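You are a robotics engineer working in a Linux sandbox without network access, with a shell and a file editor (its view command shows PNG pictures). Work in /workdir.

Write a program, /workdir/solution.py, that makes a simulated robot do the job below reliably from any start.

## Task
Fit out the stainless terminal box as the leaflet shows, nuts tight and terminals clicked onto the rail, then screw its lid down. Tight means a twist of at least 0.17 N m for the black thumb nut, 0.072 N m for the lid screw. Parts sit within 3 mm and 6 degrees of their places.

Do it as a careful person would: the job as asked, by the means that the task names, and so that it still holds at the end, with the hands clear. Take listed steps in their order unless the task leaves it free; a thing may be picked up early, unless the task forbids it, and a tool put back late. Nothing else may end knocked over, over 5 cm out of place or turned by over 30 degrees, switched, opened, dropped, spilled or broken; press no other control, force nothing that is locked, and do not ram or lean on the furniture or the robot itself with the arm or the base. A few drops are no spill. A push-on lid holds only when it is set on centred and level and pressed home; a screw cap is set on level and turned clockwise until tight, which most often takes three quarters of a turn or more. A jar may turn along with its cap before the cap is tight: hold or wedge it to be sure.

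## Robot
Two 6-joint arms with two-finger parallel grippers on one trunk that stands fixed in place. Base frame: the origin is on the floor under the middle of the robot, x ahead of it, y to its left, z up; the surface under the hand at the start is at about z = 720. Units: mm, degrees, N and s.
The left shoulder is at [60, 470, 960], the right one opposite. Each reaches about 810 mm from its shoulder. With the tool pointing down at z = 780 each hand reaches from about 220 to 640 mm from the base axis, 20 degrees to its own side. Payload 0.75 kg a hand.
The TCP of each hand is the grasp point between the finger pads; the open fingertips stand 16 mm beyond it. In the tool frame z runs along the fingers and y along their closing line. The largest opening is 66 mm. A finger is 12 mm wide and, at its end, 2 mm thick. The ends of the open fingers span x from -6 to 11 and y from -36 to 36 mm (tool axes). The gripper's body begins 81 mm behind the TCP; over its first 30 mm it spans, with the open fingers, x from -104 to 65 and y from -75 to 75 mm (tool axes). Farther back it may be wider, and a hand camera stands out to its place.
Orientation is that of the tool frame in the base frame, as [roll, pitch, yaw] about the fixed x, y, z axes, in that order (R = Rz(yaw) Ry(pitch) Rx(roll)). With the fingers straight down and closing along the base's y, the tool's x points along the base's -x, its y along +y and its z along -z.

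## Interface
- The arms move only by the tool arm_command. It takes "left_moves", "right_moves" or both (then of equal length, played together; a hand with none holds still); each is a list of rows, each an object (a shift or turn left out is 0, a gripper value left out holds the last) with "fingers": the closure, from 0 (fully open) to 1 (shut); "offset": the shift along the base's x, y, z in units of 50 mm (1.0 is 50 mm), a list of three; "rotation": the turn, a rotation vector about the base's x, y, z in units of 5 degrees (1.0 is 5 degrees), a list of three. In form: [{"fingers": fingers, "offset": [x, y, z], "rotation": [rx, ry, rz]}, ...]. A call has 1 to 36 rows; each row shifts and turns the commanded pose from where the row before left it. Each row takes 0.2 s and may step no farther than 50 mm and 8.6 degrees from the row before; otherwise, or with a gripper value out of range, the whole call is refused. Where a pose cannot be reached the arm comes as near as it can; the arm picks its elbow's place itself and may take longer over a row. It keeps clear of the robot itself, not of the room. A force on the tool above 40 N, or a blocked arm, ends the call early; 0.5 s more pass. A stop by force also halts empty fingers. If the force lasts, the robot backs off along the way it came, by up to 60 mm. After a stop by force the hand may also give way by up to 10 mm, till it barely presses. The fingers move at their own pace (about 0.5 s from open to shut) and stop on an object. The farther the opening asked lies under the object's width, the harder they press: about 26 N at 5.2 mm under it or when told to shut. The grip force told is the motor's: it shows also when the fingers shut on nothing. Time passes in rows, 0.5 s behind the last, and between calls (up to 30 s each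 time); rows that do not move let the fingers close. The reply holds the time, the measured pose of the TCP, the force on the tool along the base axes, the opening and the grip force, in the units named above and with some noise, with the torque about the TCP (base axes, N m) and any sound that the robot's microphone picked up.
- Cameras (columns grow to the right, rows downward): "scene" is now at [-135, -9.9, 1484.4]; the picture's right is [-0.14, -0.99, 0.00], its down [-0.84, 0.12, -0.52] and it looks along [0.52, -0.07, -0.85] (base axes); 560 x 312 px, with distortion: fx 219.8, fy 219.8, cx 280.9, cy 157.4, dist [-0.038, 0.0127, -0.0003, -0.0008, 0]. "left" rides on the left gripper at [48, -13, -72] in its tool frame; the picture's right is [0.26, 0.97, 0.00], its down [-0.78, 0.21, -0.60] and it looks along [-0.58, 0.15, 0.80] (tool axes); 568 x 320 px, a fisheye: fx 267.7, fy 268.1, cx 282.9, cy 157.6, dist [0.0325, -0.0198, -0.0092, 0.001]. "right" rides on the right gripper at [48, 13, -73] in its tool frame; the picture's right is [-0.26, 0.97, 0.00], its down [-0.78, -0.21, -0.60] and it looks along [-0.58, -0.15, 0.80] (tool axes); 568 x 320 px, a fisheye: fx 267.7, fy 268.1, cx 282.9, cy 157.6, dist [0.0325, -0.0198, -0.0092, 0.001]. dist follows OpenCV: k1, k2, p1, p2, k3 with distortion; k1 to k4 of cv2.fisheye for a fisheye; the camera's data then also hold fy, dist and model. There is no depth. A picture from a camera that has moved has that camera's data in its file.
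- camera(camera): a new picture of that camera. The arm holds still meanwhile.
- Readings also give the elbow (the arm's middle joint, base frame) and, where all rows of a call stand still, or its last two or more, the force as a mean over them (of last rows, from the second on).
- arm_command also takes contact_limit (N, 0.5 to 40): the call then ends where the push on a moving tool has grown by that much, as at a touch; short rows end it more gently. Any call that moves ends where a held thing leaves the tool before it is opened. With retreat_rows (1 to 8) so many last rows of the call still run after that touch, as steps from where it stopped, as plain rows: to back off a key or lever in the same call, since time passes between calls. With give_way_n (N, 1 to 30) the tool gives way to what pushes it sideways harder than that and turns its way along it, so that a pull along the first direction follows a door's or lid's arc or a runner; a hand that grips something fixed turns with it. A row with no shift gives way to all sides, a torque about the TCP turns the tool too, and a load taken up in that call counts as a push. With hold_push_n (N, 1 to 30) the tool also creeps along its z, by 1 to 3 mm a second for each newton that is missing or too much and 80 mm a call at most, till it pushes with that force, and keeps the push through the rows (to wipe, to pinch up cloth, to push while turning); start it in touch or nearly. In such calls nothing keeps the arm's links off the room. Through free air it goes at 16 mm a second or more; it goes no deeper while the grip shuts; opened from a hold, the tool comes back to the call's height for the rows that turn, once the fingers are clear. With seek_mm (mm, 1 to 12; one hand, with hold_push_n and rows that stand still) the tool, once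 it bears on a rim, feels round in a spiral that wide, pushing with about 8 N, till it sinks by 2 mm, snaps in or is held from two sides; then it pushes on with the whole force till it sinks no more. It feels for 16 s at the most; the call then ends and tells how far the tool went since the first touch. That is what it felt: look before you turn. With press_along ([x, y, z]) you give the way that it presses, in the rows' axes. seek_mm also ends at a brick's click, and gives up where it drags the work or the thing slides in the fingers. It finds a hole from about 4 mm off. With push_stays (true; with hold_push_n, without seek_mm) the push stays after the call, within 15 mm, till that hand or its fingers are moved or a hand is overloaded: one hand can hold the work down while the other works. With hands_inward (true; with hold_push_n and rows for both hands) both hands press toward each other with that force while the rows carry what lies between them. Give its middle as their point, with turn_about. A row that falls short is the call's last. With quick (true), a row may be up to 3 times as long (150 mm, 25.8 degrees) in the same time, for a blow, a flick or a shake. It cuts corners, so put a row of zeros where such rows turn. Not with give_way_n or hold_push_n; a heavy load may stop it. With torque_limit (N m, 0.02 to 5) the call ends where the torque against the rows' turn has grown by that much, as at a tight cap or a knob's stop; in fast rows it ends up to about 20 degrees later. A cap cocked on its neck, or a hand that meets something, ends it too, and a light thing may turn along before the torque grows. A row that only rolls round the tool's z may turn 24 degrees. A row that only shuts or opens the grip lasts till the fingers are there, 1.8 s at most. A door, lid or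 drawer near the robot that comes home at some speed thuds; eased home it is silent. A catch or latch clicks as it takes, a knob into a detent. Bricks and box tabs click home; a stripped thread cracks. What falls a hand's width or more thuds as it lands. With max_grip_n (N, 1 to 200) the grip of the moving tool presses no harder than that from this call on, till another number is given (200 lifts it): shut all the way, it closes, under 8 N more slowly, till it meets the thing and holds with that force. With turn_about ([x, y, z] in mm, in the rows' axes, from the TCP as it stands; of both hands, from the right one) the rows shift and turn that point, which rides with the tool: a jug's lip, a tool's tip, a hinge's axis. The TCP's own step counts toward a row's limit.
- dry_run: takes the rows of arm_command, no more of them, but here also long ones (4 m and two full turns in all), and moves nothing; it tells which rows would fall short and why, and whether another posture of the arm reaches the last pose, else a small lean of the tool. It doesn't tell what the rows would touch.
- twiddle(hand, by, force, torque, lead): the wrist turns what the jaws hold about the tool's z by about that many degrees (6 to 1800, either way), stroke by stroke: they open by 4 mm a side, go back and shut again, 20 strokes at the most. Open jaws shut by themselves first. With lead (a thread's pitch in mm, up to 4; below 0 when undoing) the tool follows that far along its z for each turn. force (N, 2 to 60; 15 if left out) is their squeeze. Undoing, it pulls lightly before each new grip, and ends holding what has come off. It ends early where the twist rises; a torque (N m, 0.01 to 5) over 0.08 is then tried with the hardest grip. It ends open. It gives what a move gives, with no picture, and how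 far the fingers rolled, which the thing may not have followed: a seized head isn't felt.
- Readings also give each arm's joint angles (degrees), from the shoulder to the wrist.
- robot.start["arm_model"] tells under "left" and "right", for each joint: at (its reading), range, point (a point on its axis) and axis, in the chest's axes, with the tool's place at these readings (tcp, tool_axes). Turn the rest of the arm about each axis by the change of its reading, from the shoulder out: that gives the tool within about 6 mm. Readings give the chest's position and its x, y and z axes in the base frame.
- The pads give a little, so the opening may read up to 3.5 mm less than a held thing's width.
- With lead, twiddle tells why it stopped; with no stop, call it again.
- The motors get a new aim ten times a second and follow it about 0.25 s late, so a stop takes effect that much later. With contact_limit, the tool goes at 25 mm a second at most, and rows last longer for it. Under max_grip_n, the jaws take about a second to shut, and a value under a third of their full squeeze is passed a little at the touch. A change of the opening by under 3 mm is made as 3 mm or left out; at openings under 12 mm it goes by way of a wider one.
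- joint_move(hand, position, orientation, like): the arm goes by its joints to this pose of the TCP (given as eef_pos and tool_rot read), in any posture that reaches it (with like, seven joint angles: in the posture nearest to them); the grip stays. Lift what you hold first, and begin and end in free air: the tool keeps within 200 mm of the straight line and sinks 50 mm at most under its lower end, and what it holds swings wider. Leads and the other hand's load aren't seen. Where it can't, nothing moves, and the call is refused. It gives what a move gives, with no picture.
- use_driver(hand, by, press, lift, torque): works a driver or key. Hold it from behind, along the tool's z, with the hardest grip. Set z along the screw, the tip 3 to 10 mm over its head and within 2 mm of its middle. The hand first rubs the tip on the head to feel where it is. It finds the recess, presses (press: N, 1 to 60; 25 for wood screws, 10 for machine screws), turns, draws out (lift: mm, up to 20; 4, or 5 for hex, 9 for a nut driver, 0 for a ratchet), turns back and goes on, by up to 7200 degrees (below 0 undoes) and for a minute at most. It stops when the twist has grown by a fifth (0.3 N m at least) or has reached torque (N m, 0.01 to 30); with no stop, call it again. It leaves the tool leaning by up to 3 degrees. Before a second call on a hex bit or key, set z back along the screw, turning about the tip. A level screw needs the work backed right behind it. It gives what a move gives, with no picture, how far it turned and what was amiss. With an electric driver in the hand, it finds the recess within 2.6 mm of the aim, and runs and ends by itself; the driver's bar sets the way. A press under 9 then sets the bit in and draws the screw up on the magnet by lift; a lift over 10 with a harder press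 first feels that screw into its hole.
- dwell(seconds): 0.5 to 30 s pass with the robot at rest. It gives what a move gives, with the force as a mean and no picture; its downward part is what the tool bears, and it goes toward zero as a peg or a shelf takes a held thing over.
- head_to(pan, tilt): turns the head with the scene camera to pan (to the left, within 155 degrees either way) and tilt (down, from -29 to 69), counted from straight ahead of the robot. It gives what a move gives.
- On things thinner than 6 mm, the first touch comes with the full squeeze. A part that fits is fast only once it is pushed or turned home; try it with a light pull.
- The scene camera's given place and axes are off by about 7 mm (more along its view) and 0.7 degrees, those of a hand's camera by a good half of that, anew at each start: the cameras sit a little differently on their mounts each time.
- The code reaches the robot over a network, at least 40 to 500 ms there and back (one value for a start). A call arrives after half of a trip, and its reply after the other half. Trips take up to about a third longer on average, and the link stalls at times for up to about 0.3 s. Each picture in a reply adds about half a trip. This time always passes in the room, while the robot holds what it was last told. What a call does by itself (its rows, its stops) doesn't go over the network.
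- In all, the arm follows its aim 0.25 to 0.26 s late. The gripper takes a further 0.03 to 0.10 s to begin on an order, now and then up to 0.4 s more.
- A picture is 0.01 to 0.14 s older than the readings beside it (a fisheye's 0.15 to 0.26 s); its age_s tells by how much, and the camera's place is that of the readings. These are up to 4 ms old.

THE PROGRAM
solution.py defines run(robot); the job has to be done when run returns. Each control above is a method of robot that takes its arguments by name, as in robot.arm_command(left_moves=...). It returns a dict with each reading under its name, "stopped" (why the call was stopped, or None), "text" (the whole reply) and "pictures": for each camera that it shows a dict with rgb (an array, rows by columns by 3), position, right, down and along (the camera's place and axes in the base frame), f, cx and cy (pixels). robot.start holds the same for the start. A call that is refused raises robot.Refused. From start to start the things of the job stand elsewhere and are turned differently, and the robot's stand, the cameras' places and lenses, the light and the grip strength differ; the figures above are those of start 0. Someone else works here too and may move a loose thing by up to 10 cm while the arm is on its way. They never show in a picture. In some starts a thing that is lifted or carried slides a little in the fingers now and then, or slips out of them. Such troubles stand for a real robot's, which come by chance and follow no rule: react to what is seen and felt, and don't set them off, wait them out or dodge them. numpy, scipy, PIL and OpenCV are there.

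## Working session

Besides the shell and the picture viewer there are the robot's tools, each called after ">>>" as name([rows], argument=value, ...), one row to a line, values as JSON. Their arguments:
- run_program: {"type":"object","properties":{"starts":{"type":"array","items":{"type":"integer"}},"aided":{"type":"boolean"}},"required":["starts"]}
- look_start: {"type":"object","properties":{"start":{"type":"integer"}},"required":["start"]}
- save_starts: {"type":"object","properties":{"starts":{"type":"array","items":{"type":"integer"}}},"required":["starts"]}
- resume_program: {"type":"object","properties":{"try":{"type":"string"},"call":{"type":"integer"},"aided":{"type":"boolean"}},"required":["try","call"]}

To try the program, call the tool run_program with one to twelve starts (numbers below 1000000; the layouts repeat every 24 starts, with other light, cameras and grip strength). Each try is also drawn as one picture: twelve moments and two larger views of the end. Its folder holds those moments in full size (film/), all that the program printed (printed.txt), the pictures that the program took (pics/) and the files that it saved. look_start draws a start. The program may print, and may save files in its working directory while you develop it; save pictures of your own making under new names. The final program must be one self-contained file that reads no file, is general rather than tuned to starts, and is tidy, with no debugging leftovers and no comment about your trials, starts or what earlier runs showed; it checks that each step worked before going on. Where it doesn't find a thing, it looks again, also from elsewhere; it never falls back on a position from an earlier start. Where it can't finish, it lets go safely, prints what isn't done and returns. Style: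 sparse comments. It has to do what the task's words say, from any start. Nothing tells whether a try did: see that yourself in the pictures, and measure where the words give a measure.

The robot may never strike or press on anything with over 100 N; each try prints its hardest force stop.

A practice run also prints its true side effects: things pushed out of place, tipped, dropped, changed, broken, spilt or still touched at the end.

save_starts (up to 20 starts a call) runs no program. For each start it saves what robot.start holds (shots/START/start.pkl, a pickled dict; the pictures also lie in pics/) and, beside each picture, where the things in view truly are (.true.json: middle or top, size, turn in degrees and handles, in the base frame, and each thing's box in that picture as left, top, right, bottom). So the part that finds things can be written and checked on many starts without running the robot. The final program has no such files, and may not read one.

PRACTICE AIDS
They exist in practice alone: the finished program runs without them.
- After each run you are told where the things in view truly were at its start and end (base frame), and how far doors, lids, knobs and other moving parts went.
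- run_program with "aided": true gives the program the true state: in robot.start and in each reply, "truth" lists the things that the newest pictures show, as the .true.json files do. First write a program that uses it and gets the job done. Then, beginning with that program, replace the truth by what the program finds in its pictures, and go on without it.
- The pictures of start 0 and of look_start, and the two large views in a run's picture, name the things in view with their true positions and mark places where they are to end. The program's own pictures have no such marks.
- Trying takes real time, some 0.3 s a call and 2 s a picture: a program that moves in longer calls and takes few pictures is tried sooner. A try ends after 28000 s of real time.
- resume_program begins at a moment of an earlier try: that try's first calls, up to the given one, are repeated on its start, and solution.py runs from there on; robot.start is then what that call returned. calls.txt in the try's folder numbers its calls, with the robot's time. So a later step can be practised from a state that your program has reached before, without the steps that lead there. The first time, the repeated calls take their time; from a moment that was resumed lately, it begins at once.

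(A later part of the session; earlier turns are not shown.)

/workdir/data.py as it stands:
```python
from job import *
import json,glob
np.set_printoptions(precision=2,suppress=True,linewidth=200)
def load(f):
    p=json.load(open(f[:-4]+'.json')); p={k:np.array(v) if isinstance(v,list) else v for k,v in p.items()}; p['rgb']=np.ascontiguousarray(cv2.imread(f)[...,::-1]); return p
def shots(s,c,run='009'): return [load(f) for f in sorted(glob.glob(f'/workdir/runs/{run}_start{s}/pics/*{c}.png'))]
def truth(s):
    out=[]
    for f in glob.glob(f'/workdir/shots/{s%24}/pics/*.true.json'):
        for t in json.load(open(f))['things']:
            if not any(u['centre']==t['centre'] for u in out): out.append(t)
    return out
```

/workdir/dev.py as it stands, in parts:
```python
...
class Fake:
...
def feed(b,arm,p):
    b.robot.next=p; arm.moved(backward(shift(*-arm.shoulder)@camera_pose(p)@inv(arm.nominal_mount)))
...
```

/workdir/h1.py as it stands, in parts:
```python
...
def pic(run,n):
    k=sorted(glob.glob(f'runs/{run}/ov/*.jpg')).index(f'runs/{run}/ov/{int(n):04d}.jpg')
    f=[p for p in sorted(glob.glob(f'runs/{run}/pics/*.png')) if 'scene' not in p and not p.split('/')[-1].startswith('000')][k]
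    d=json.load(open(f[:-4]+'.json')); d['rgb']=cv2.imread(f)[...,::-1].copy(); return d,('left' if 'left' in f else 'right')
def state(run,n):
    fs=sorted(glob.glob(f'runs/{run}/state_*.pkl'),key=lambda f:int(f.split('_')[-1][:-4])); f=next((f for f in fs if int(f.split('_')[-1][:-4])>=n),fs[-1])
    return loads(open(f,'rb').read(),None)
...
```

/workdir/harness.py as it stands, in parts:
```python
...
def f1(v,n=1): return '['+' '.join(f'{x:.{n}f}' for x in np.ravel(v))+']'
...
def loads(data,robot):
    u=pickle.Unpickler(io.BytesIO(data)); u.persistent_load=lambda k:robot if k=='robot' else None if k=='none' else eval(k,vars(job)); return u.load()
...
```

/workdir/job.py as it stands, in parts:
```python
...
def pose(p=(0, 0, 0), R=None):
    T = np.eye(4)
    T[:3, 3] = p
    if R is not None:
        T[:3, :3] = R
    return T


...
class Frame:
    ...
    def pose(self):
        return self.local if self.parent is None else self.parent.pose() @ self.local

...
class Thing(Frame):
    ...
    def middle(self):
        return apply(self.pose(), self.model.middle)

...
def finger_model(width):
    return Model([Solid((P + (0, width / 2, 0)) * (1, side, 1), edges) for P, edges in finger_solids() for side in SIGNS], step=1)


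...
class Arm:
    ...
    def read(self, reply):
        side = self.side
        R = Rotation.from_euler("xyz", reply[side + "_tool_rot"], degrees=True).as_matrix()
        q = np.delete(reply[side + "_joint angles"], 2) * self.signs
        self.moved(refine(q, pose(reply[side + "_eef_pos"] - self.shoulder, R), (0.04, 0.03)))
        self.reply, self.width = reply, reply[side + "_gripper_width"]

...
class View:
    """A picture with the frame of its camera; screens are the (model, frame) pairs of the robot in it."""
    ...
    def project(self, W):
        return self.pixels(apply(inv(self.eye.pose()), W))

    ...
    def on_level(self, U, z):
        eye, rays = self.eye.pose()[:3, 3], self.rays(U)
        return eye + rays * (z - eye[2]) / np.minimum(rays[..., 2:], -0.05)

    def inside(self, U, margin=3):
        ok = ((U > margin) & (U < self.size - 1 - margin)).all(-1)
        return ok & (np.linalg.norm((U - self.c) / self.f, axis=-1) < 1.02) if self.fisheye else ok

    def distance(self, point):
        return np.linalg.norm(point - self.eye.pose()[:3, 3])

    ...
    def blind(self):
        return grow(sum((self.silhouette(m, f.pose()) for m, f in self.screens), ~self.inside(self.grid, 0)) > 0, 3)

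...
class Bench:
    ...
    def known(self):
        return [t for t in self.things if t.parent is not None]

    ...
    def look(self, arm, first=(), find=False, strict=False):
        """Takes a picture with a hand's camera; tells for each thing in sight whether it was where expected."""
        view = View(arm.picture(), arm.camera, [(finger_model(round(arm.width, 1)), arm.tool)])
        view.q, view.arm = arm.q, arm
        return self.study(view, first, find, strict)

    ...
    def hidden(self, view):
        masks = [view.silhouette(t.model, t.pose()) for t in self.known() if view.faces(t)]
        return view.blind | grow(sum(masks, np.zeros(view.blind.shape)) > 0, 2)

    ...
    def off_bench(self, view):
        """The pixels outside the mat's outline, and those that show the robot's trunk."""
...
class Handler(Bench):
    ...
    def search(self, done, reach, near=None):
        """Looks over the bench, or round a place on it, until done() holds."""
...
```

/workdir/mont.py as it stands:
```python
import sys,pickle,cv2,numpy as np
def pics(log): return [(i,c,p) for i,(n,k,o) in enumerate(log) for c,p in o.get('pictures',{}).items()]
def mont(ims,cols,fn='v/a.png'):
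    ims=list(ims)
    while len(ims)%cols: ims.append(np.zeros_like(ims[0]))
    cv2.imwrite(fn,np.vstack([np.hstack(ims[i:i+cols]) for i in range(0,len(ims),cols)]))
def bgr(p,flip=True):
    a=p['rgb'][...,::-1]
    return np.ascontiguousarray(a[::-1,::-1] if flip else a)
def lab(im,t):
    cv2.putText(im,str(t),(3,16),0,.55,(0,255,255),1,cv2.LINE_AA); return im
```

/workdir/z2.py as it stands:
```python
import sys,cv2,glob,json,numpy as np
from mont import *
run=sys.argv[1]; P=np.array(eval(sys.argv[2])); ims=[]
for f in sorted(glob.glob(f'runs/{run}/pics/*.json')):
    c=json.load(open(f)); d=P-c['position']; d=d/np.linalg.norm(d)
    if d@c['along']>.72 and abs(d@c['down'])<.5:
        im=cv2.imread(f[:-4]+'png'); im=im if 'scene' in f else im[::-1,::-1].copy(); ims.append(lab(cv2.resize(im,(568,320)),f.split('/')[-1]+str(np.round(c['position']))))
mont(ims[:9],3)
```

View /workdir/v/a.png

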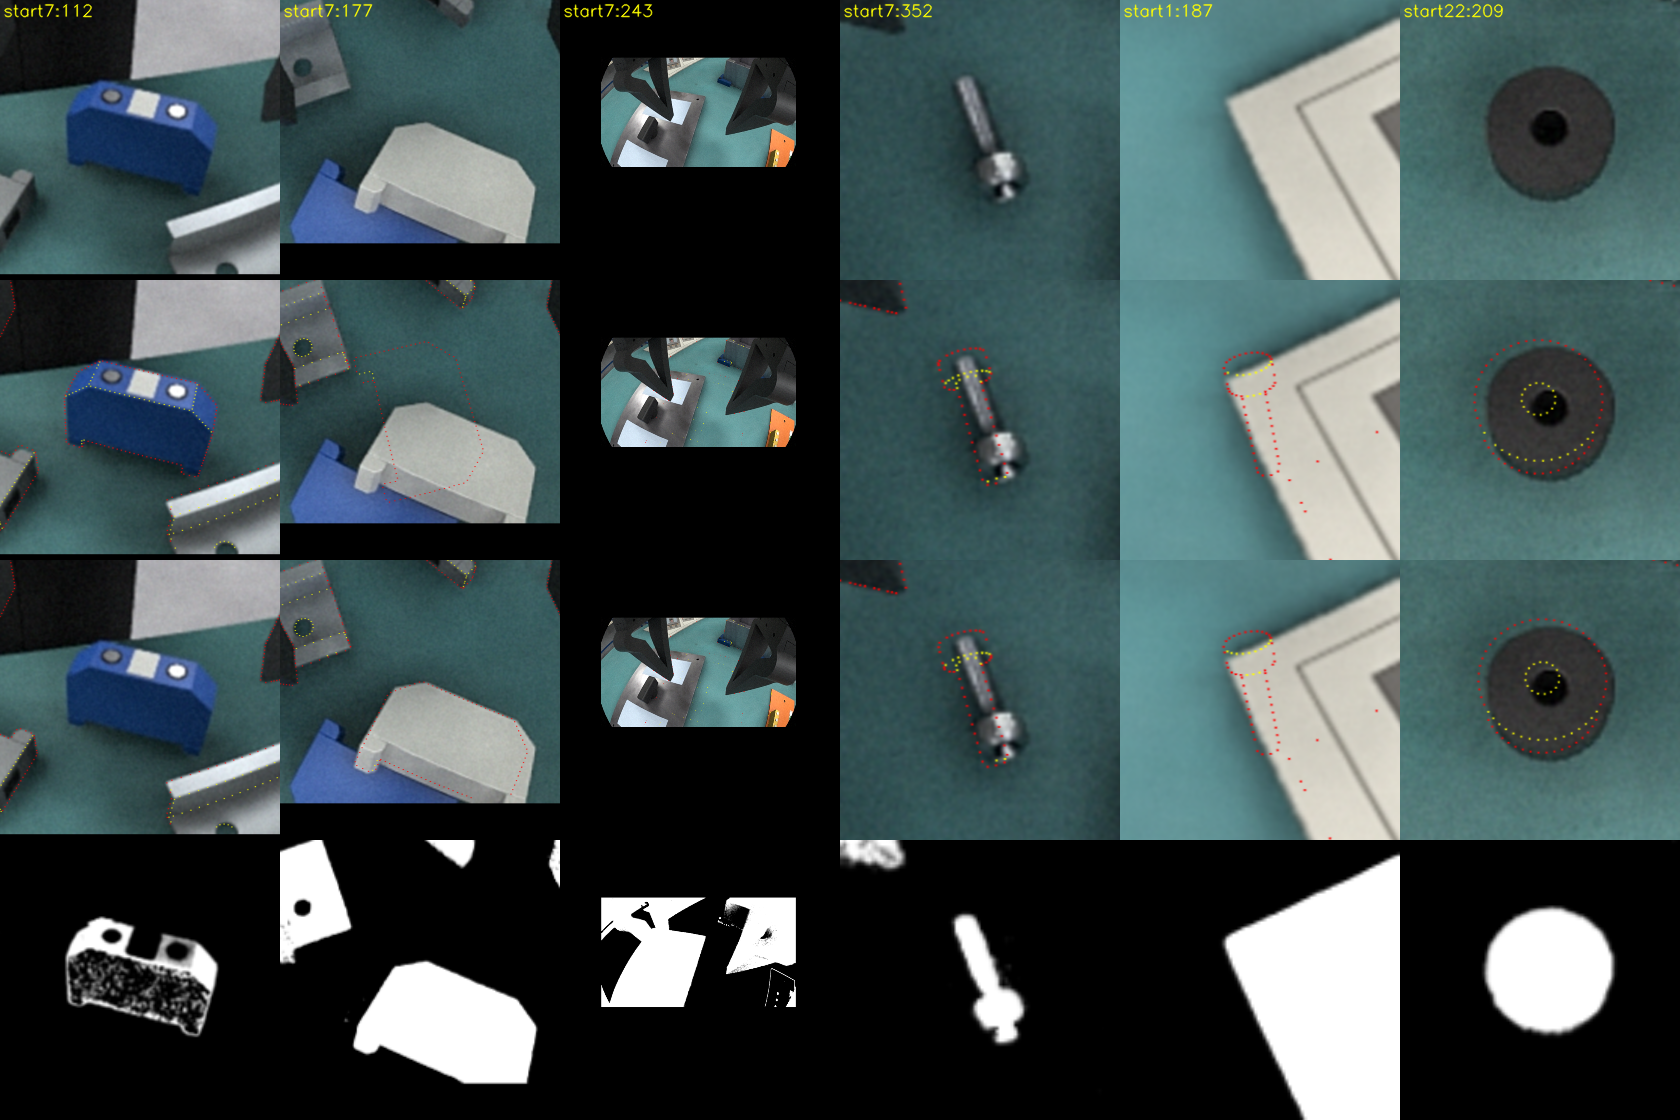

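```bash
cd /workdir && grep -v "^[0-9]* [0-9]*    \|TRUE\|STATE\| go \| look " runs/018_start0/log.txt | cut -c1-150 | head -40; python z2.py 018_start0 "(597,-160,737)"
```

```text
46 151 missing ['grey terminal', 'cable entry', 'lid screw', 'lid screw'] ['cable entry[597.0, -160.0, 737.0] off 175', 'thumb nut[231.0, -281.0, 734.
46 151 STEP fit_entry -45
46 151  MAKE ROOM cable entry False
46 151  DRAG cable entry [614 14 737]
54 175  DRAGGED cable entry to [642 121 737]
56 178  MAKE ROOM cable entry False
56 178  PICK cable entry [620 42 739] left cost 11.2 lean 33 w 28 final False square False
64 190  SET [253 114 739] lean 37
70 202  PICK cable entry [268 121 739] left cost 11.2 lean -50 w 27 final True square True
86 236   lower to 30.6: True h 29.5 [0.2 -0.0 29.5 0.1 0.1 0.1]
92 241   lower to 0.0: True h -0.2 [0.2 -0.1 -0.2 -0.1 -0.0 0.2]
95 245   press (8, 14): False
98 248   CHECK cable entry [0.2 1.5 0.8 0.5 -0.2 0.1]
98 248 DONE fit_entry -45 lags [0.03 -0.09 0.35 0.04 -0.12 0.08] [0.14 -0.23 0.23 -0.03 -0.02 0.08]
100 251 STEP fit_entry 45
171 506 TROUBLE in locate : no cable entry is to be seen
171 506 STEP fit_entry 45
234 737 TROUBLE in locate : no cable entry is to be seen
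234 737 STEP fit_entry 45
296 960 TROUBLE in locate : no cable entry is to be seen
296 960 GAVE UP cable entry 2
296 960 STEP fit_lid
296 960  PICK lid [545 257 738] left cost 2.5 lean 25 w 15 final True square True
315 992   lower to 4.0: True h 4.7 [0.5 -0.6 4.7 -0.6 -0.5 -0.2]
317 994   lower to 0.0: True h 0.4 [0.3 0.0 0.4 -0.5 -0.4 0.0]
320 998   press (6, 12): False
323 1001   CHECK lid [-0.2 0.4 0.5 0.0 0.1 0.3]
323 1001 DONE fit_lid lags [-0.07 -0.52 0.88 -0.24 -0.06 0.02] [0.24 -0.56 0.23 -0.28 -0.17 0.15]
323 1001 STEP start_screw (-108, 63)
323 1001  PICK lid screw [360 -558 723] right cost 14.7 lean -8 w 8 final False square True
333 1023   STRADDLE corner 1.3 screw in tool [0.1 -0.2 1.0 -0.1 -0.1 -0.3]
335 1025  SET [324 -95 724] lean -8
343 1042  PICK lid screw [330 -102 723] left cost 8.3 lean -34 w 8 final True square True
357 1072   STRADDLE corner 0.5 screw in tool [0.5 -1.2 0.1 -2.0 -2.0 0.1]
361 1080   GAUGE [-1.8 0.1 0.3 -0.4 -5.1 -0.2] like 1.0943927764892578 insert lean 50
369 1092   lower to 8.0: True h 5.6 [-0.4 0.0 5.6 0.7 0.1 -0.1]
370 1093   lower to 0.0: True h -0.7 [-0.7 -0.0 -0.7 0.7 0.1 -0.2]
370 1093 Traceback (most recent call last):
  File "/workdir/harness.py", line 114, in main
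    task(b,n)
```

View /workdir/v/a.png

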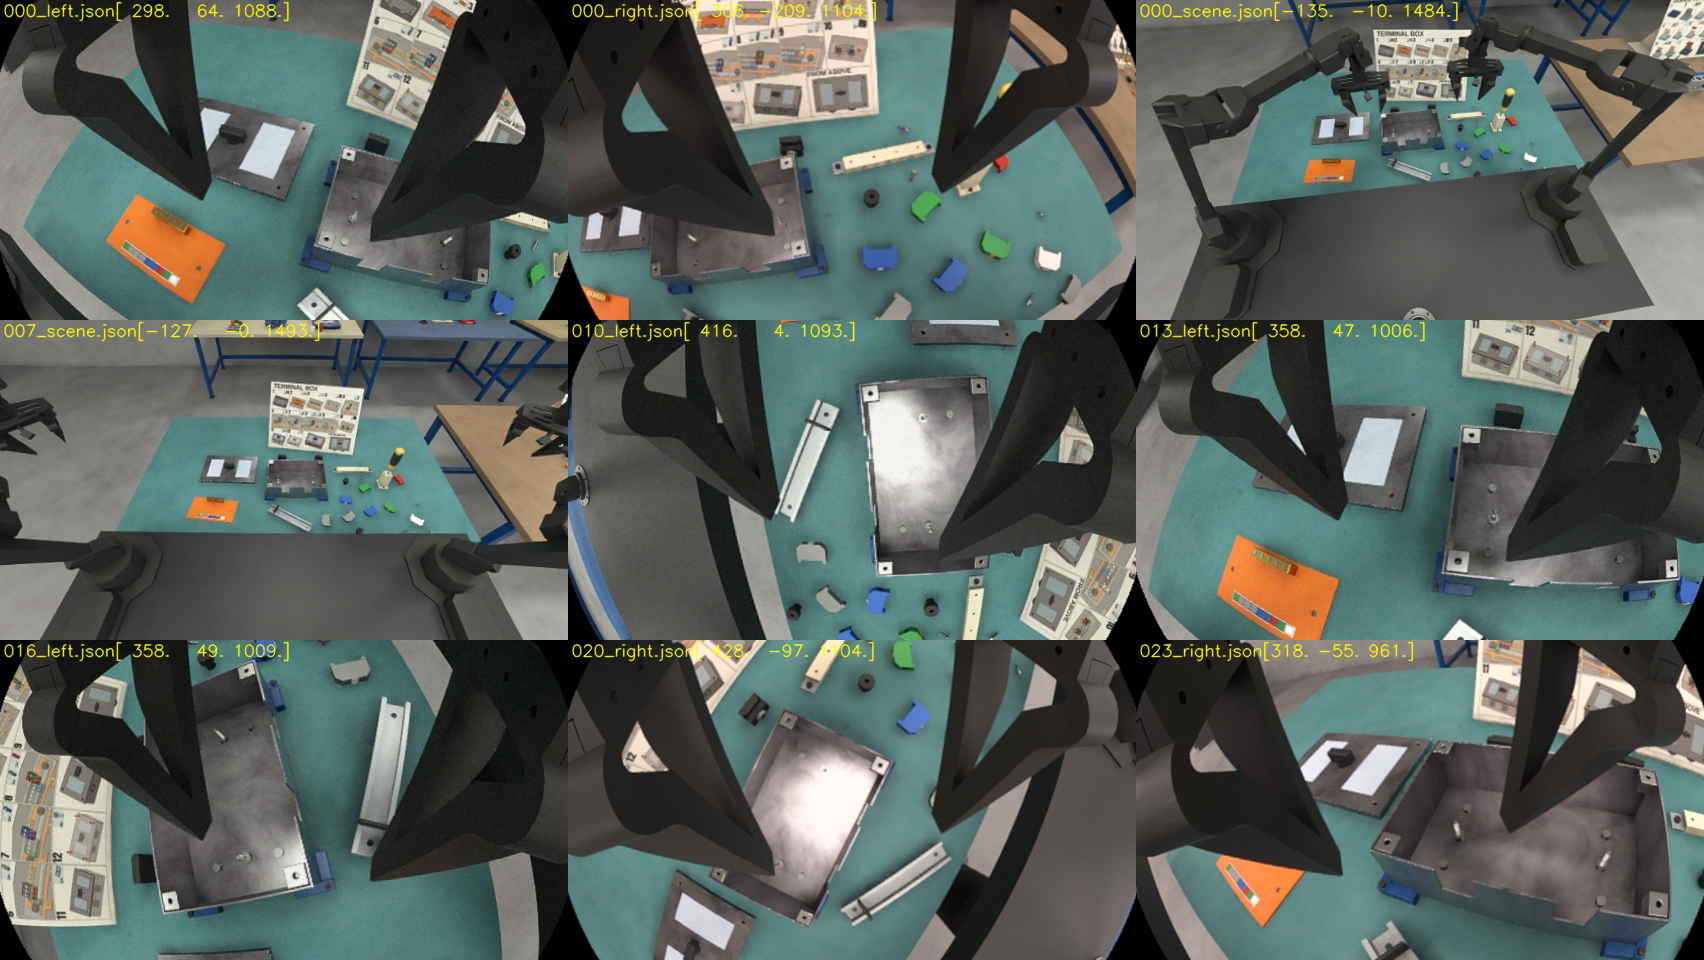

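```bash
cd /workdir && cat > c2.py <<'E'
from h1 import *
from dev import feed,Fake
from mont import *
run='018_start0'; P=np.array([597,-160,737.]); b=state(run,98); b.robot=Fake(0)
for a in b.arms: a.robot=b.robot
print([(str(t),t.middle().round()) for t in b.known() if np.linalg.norm(t.middle()-P)<200], b.leaflet.pose()[:3,3])
rec=job.recognise; LOGS=[]
def r2(view,kind,ev,hid,centre,area,*a):
    r=rec(view,kind,ev,hid,centre,area,*a)
    if np.linalg.norm(view.on_level(centre,737)-P)<30: LOGS.append(f'{kind.name} {r[0]:.2f}')
    return r
job.recognise=r2; ims=[]
for n in sorted(int(x[-8:-4]) for x in glob.glob(f'runs/{run}/ov/*.jpg')):
    if not 100<n<200: continue
    p,side=pic(run,n); arm=next(a for a in b.arms if a.side==side); feed(b,arm,p); arm.width=66.
    v=View(p,arm.camera,[(finger_model(66.),arm.tool)]); c=v.project(P)
    if not v.inside(c,10) or v.blind[int(c[1]),int(c[0])] or v.distance(P)>520: continue
    LOGS.clear(); b.look(arm,find=True); v=b.view; h=b.hidden(v); ob=b.off_bench(v); i=(int(c[1]),int(c[0]))
    print(n,f'{v.distance(P):.0f}',h[i],ob[i],LOGS)
    im=v.rgb[...,::-1].copy(); im2=im.copy(); im2[h]=im2[h]//2+(0,0,100); im2[ob]=im2[ob]//2+(100,0,0)
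    M=np.array([[3,0,120-3*c[0]],[0,3,120-3*c[1]]],np.float32); ims.append(np.vstack([lab(cv2.warpAffine(im,M,(240,240)),n),cv2.warpAffine(im2,M,(240,240))]))
mont(ims[:14],7)
E
python c2.py
```

```text
[('box', array([465., -48., 757.])), ('leaflet', array([ 756., -133.,  846.])), ('screw strip', array([ 545., -313.,  727.])), ('thumb nut', array([ 470., -268.,  734.])), ('thumb nut', array([ 593., -169.,  734.]))] [ 677.34 -122.84  720.  ]
110 232 True False ['lid screw 0.42', 'lid screw 0.46', 'cable entry 0.60']
120 370 True False ['lid screw 0.60', 'cable entry 0.00']
143 221 True False ['lid screw 0.46', 'lid screw 0.50', 'cable entry 0.42']
154 485 True False []
175 400 True False ['cable entry 0.00', 'terminal 0.00']
177 338 True False ['lid screw 0.51', 'lid screw 0.52', 'cable entry 0.58']
```

View /workdir/v/a.png

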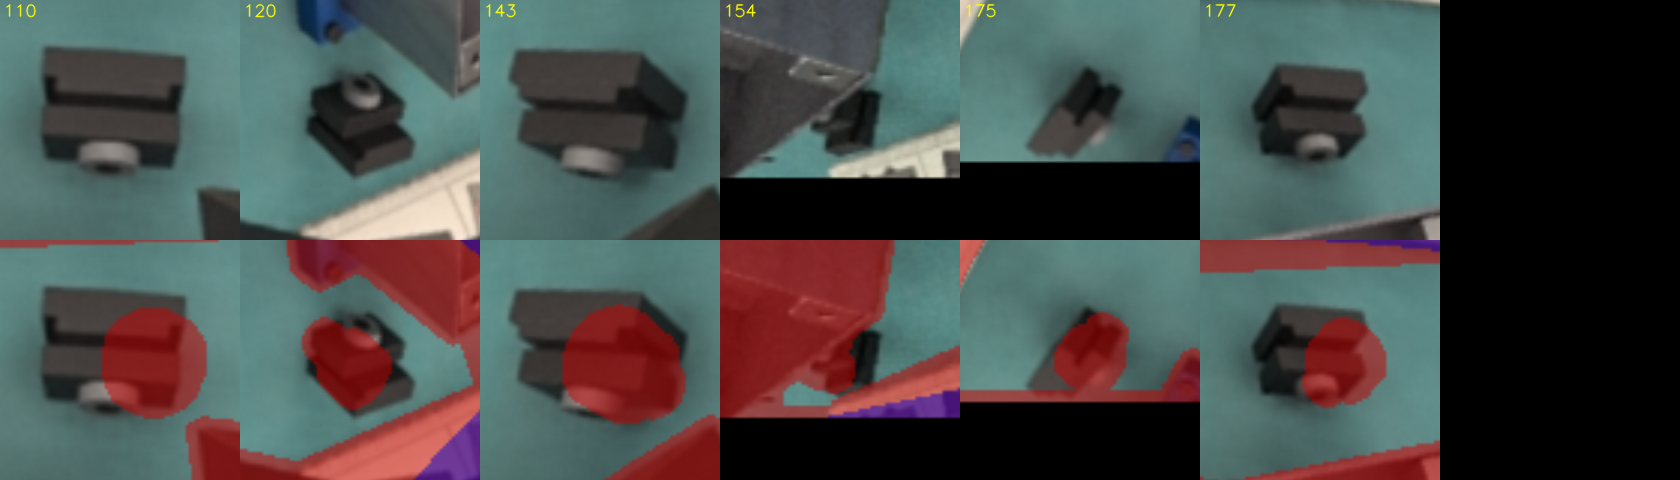

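```bash
cd /workdir && cat > c3.py <<'E'
from h1 import *
for f in sorted(glob.glob('runs/01[78]_*')):
    run=f.split('/')[1]; fs=sorted(glob.glob(f+'/state_*.pkl'),key=lambda f:int(f.split('_')[-1][:-4]))
    if not fs or run.startswith('017'): continue
    out=[]
    for g in (fs[0],fs[-1]):
        b=loads(open(g,'rb').read(),None); out.append(' '.join(f1(t.middle()[:2],0)+('*' if t.fitted else '') for t in b.screws if t.parent is not None))
    print(run,f1(b.box.pose()[:2,3],0),out[0],'=>',out[1])
E
python c3.py; grep -h "look" runs/018_*/log.txt | grep -o "lid s!\? 0\.[0-9]*/[0-9]*/[0-9]*" | awk -F'[ /]' '{q=$3; n=$5; b=int(n/20)*20; c[b]++; s[b]=s[b]" "int(q*100)} END{for(b in c) print b, c[b], substr(s[b],1,330)}' | sort -n; tail -12 runs/018_start0/log.txt | cut -c1-160
```

```text
018_start0 [465 -48] [498 -345] [360 -558] [598 -366] [239 -466] => [498 -346] [527 61] [599 -365] [240 -465] [98 234] [812 -349]
018_start1 [458 -98] [342 -304] [393 -422] [332 -516] [345 -436] [605 -524] [619 -334] => [341 -304] [392 -422] [331 -516] [344 -436] [604 -524] [618 -334]
018_start10 [460 54] [497 -247] [621 -404] [473 203] [704 219] [703 193] [478 -92] => [524 -53]* [398 -54]* [522 163]* [704 219] [704 192] [479 -94]
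018_start13 [563 -98] [437 -201] [506 -344] [506 -277] [732 -405] => [437 -201] [506 -344] [507 -277] [732 -405]
018_start14 [469 6] [602 -115] [506 -291] [684 47] [433 -457] [684 -9] [650 -278] => [602 -115] [534 -100]* [684 47] [408 -102]* [684 -9] [650 -279]
018_start16 [416 102] [230 -309] [291 17] [515 -343] [583 -168] [431 -301] [627 267] => [353 -6]* [478 211]* [479 -5]* [352 210]* [432 -301] [627 268]
018_start17 [411 -1] [532 72] => [532 72]
018_start21 [515 -45] [527 -244] [501 -309] [538 -211] [640 -80] => [526 -244] [501 -310] [537 -211] [639 -80] [492 -479] [415 143]
018_start22 [419 -2] [546 -330] [558 447] [421 -159] => [544 -328] [556 444] [420 -159] [530 251] [638 -240] [550 -77]
018_start4 [466 49] [466 -143] [393 -314] [526 -356] [316 -42] [339 -267] => [528 158]* [393 -315] [526 -356] [339 -268]
018_start7 [464 52] [455 -255] [491 -123] [594 -145] [342 12] => [491 -123] [594 -144] [340 12]
018_start9 [461 -52] [595 -281] [250 -363] [203 -410] [627 -407] => [526 54]* [250 -363] [203 -411] [627 -408]
0 22  65 55 42 31 20 17 17 18 35 35 26 38 18 16 22 26 30 94 50 66 75 77
20 140  75 78 38 66 0 62 90 42 85 64 0 51 87 55 61 56 36 0 51 61 60 25 64 22 37 28 27 27 33 81 74 80 34 89 79 83 69 64 83 65 80 65 77 70 70 39 56 76 48 62 42 75 73 40 63 73 69 67 69 59 49 51 57 80 78 92 77 69 76 71 78 45 44 69 63 61 84 66 87 71 82 60 35 73 69 75 77 84 69 66 44 57 75 68 77 49 12 70 50 68 88 69 65 69 70 72 62 61 66 61 61
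40 259  81 73 54 78 63 55 63 56 60 64 73 60 67 63 59 54 74 88 61 60 66 53 56 78 40 77 78 9 42 54 74 34 52 33 54 64 66 54 50 54 63 51 33 75 86 72 68 75 62 70 59 84 56 62 71 60 70 67 43 45 72 64 63 62 69 56 55 28 11 20 13 12 13 17 13 13 8 25 27 20 16 24 9 18 12 12 19 76 68 69 74 66 67 56 42 77 49 40 69 54 66 62 66 63 68 57 56 76 62 82 52
60 59  48 43 27 50 30 28 24 24 80 47 50 55 64 46 48 37 39 34 39 48 43 32 45 50 73 53 72 56 47 66 42 59 7 83 47 36 39 40 30 28 21 36 33 25 28 30 33 41 18 11 27 25 33 44 38 19 51 52 59
  File "/workdir/job.py", line 1091, in look
    view = View(arm.picture(), arm.camera, [(finger_model(round(arm.width, 1)), arm.tool)])
                ~~~~~~~~~~~^^
  File "/workdir/job.py", line 613, in picture
    picture = self.robot.camera(camera=self.side)["pictures"][self.side]
              ~~~~~~~~~~~~~~~~~^^^^^^^^^^^^^^^^^^
  File "/workdir/harness.py", line 15, in call
    if time.time()-T0>s.limit: raise SystemExit('time limit')
                               ^^^^^^^^^^^^^^^^^^^^^^^^^^^^^^
SystemExit: time limit

370 1093 STATE 370 at the end
```

```bash
cd /workdir && cat data.py | head -30; python - <<'E'
import json,glob
from collections import Counter
for f in glob.glob('/workdir/shots/16/pics/*.true.json')[:1]:
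    d=json.load(open(f)); d=d['things'] if isinstance(d,dict) else d
    print(Counter(t['name'] for t in d))
E
grep -h -A2 "PICK lid screw" runs/018_*/log.txt | grep look | cut -c1-90 | head -30; grep -H "STRADDLE" runs/018_*/log.txt | cut -c1-110 | head -30
```

```text
from job import *
import json,glob
np.set_printoptions(precision=2,suppress=True,linewidth=200)
def load(f):
    p=json.load(open(f[:-4]+'.json')); p={k:np.array(v) if isinstance(v,list) else v for k,v in p.items()}; p['rgb']=np.ascontiguousarray(cv2.imread(f)[...,::-1]); return p
def shots(s,c,run='009'): return [load(f) for f in sorted(glob.glob(f'/workdir/runs/{run}_start{s}/pics/*{c}.png'))]
def truth(s):
    out=[]
    for f in glob.glob(f'/workdir/shots/{s%24}/pics/*.true.json'):
        for t in json.load(open(f))['things']:
            if not any(u['centre']==t['centre'] for u in out): out.append(t)
    return out
Counter({'grey terminal': 3, 'cable entry': 2, 'black thumb nut': 2, 'green terminal': 2, 'blue terminal': 2, 'mounting plate': 1, 'terminal rail': 1, 'stainless lid': 1, 'fuse terminal': 1, 'end stop': 1})
250 693   look r 1.7s fing 1.00/0/170 lid s 0.57/7/46 screw 0.99/0/74 box 0.95/2/132 grey 
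271 743   look l 1.0s fing 0.97/0/168 lid s 0.57/3/59 box 0.86/7/448 rail 0.87/4/304 lid! 
290 770   look l 0.8s fing 0.94/0/168 lid s 0.54/9/57 box 0.86/5/464 rail 0.90/2/313 lid! 
310 799   look l 1.0s fing 0.93/2/168 lid s 0.69/6/54 box 0.85/4/459 rail 0.90/1/307 lid! 
327 829   look l 1.3s lid s 0.67/4/42 box 0.92/2/289 rail 0.81/3/444 lid! 0.07/0/43 mount 
352 877   look r 1.9s lid s! 0.30/0/63 box 0.84/4/85 rail 0.73/2/82 drive 0.77/2/77 grey  
354 885   look r 1.7s lid s! 0.28/1/63 box 0.79/5/82 rail 0.75/2/84 drive 0.68/0/78 grey  
356 891   look r 1.4s lid s! 0.21/2/61 box 0.82/3/84 rail 0.74/1/84 drive 0.70/1/80 grey  
358 898   look r 1.4s lid s! 0.36/0/60 box 0.85/4/90 rail 0.73/2/89 drive 0.78/2/81 grey  
360 904   look r 1.3s lid s! 0.33/1/61 box 0.90/6/88 rail 0.72/2/87 drive 0.72/1/79 grey  
362 910   look r 1.6s lid s! 0.25/1/60 box 0.75/4/85 rail 0.75/4/87 drive 0.70/1/79 grey  
364 917   look r 1.6s lid s! 0.28/1/63 box 0.85/3/86 rail 0.74/2/87 drive 0.62/1/81 grey  
366 924   look r 1.7s lid s! 0.30/0/61 box 0.77/0/87 rail 0.77/1/90 drive 0.74/1/81 grey  
368 931   look r 1.5s lid s! 0.33/0/61 box 0.87/3/85 rail 0.71/2/86 drive 0.74/1/80 grey  
395 1025   look r 1.6s lid s 0.41/10/61 box 0.86/6/89 rail 0.72/4/83 drive 0.77/1/78 grey 
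411 1049   look r 1.7s lid s 0.47/2/57 box 0.88/3/93 rail 0.71/1/83 drive 0.74/0/80 grey  
425 1077   look r 1.3s lid s 0.47/4/59 box 0.66/3/162 rail 0.90/2/235 mount 0.97/3/93 grey
439 1098   look r 1.3s lid s 0.44/1/60 box 0.80/4/238 rail 0.76/1/57 mount 1.00/2/64 grey 
444 1118   look l 1.3s lid s 0.38/4/60 box 0.59/3/140 rail 0.91/3/330 mount 1.00/1/29 grey
runs/018_start0/log.txt:333 1023   STRADDLE corner 1.3 screw in tool [0.1 -0.2 1.0 -0.1 -0.1 -0.3]
runs/018_start0/log.txt:357 1072   STRADDLE corner 0.5 screw in tool [0.5 -1.2 0.1 -2.0 -2.0 0.1]
runs/018_start10/log.txt:156 393   STRADDLE corner 0.2 screw in tool [0.4 1.0 -0.4 -0.8 -0.4 -0.0]
runs/018_start10/log.txt:186 446   STRADDLE corner 0.6 screw in tool [0.2 -1.2 0.2 -0.8 -0.0 -0.2]
runs/018_start10/log.txt:224 520   STRADDLE corner 0.8 screw in tool [-0.5 -0.1 1.4 -0.3 -0.2 0.1]
runs/018_start10/log.txt:241 550   STRADDLE corner 0.5 screw in tool [0.3 -0.2 -0.0 0.3 -0.5 0.2]
runs/018_start14/log.txt:132 293   STRADDLE corner 0.8 screw in tool [-1.1 -2.0 0.8 0.8 -0.3 -0.2]
runs/018_start14/log.txt:156 328   STRADDLE corner 0.6 screw in tool [-0.3 1.5 -0.3 0.2 0.0 -0.6]
runs/018_start14/log.txt:175 358   STRADDLE corner 0.7 screw in tool [0.9 -0.1 -0.1 0.2 -1.0 0.0]
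runs/018_start14/log.txt:208 410   STRADDLE corner 1.0 screw in tool [-0.7 0.0 0.4 -0.8 0.7 0.2]
runs/018_start14/log.txt:232 446   STRADDLE corner 0.8 screw in tool [-0.5 0.4 -0.2 0.2 -0.5 -0.5]
runs/018_start14/log.txt:250 476   STRADDLE corner 0.8 screw in tool [1.8 0.0 -0.6 0.2 -2.3 -0.6]
runs/018_start16/log.txt:83 228   STRADDLE corner 0.7 screw in tool [-0.4 -0.1 0.0 0.2 -1.1 0.2]
runs/018_start16/log.txt:105 264   STRADDLE corner 0.6 screw in tool [0.7 -0.4 -0.1 -0.6 -0.9 0.3]
runs/018_start16/log.txt:137 328   STRADDLE corner 0.6 screw in tool [-0.1 -0.5 0.4 0.6 -0.8 -0.4]
runs/018_start16/log.txt:176 404   STRADDLE corner 0.0 screw in tool [-0.5 -0.1 -1.2 0.2 -0.3 0.3]
runs/018_start16/log.txt:195 446   STRADDLE corner 1.3 screw in tool [-0.8 -1.4 0.7 1.1 1.1 -0.6]
runs/018_start16/log.txt:223 500   STRADDLE corner -0.1 screw in tool [-0.2 -0.4 0.3 -0.1 0.0 -0.3]
runs/018_start16/log.txt:244 532   STRADDLE corner 0.5 screw in tool [0.3 -0.8 0.0 0.8 -2.1 -0.2]
runs/018_start4/log.txt:85 257   STRADDLE corner 0.0 screw in tool [0.3 0.1 -0.3 -0.0 0.3 -0.7]
runs/018_start4/log.txt:104 305   STRADDLE corner 1.8 screw in tool [1.8 0.2 0.8 -0.9 -0.9 0.5]
runs/018_start4/log.txt:134 365   STRADDLE corner 0.7 screw in tool [0.5 0.5 0.1 0.5 -0.7 0.1]
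runs/018_start7/log.txt:259 704   STRADDLE corner 0.2 screw in tool [0.1 0.9 -0.6 0.1 0.7 -0.1]
runs/018_start7/log.txt:280 753   STRADDLE corner 0.5 screw in tool [0.0 0.9 -0.2 -0.7 0.1 0.3]
runs/018_start7/log.txt:300 781   STRADDLE corner 1.5 screw in tool [0.6 -1.8 0.8 0.8 0.2 0.1]
runs/018_start7/log.txt:317 808   STRADDLE corner 0.4 screw in tool [-0.0 0.4 -0.4 -0.1 0.0 -0.0]
runs/018_start7/log.txt:334 838   STRADDLE corner 0.7 screw in tool [-0.9 0.7 1.4 -0.3 -1.0 -0.4]
runs/018_start7/log.txt:404 1036   STRADDLE corner 0.2 screw in tool [-0.1 -0.2 -0.3 0.3 0.2 -0.0]
runs/018_start7/log.txt:418 1059   STRADDLE corner 0.4 screw in tool [-0.4 -0.8 -0.1 -0.0 -0.4 0.0]
runs/018_start7/log.txt:432 1086   STRADDLE corner 1.8 screw in tool [1.2 0.5 1.2 -0.0 0.3 0.1]
```

```bash
cd /workdir && cat > c4.py <<'E'
# zoom on screws at hover looks, from saved overlays + raw pictures
from h1 import *
from mont import *
import re
ims=[]
for run in ('018_start10','018_start14','018_start16','018_start4','018_start7'):
    L=open(f'runs/{run}/log.txt').read().split('\n'); k=0
    for i,l in enumerate(L):
        if 'PICK lid screw' in l:
            P=np.array([float(x) for x in re.search(r'\[(.*?)\]',l).group(1).split()])
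            m=next(x for x in L[i:] if ' look ' in x); n=int(m.split()[0]); q=re.search(r'lid s!? ([\d.]+)',m)
            if '!' in q.group(0) or k>=4: continue
            p,side=pic(run,n); b=state(run,n); arm=next(x for x in b.arms if x.side==side); b.robot=dev.Fake(0); dev.feed(b,arm,p)
            v=View(p,arm.camera); c=v.project(P); k+=1
            ov=cv2.imread(f'runs/{run}/ov/{n:04d}.jpg')[::-1,::-1].copy()
            M=np.array([[3.4,0,85-3.4*c[0]],[0,3.4,85-3.4*c[1]]],np.float32); M2=M.copy(); M2[:,:2]/=2
            g=lambda im:(255*(im/255)**.7).astype(np.uint8)
            ims.append(np.vstack([lab(g(cv2.warpAffine(v.rgb[...,::-1].copy(),M,(170,170),flags=cv2.INTER_CUBIC)),f'{run[9:]}:{n} {q.group(1)}'),g(cv2.warpAffine(ov,M2,(170,170),flags=cv2.INTER_CUBIC))]))
mont(ims[:20],10)
E
python c4.py
```

```text
(no output)
```

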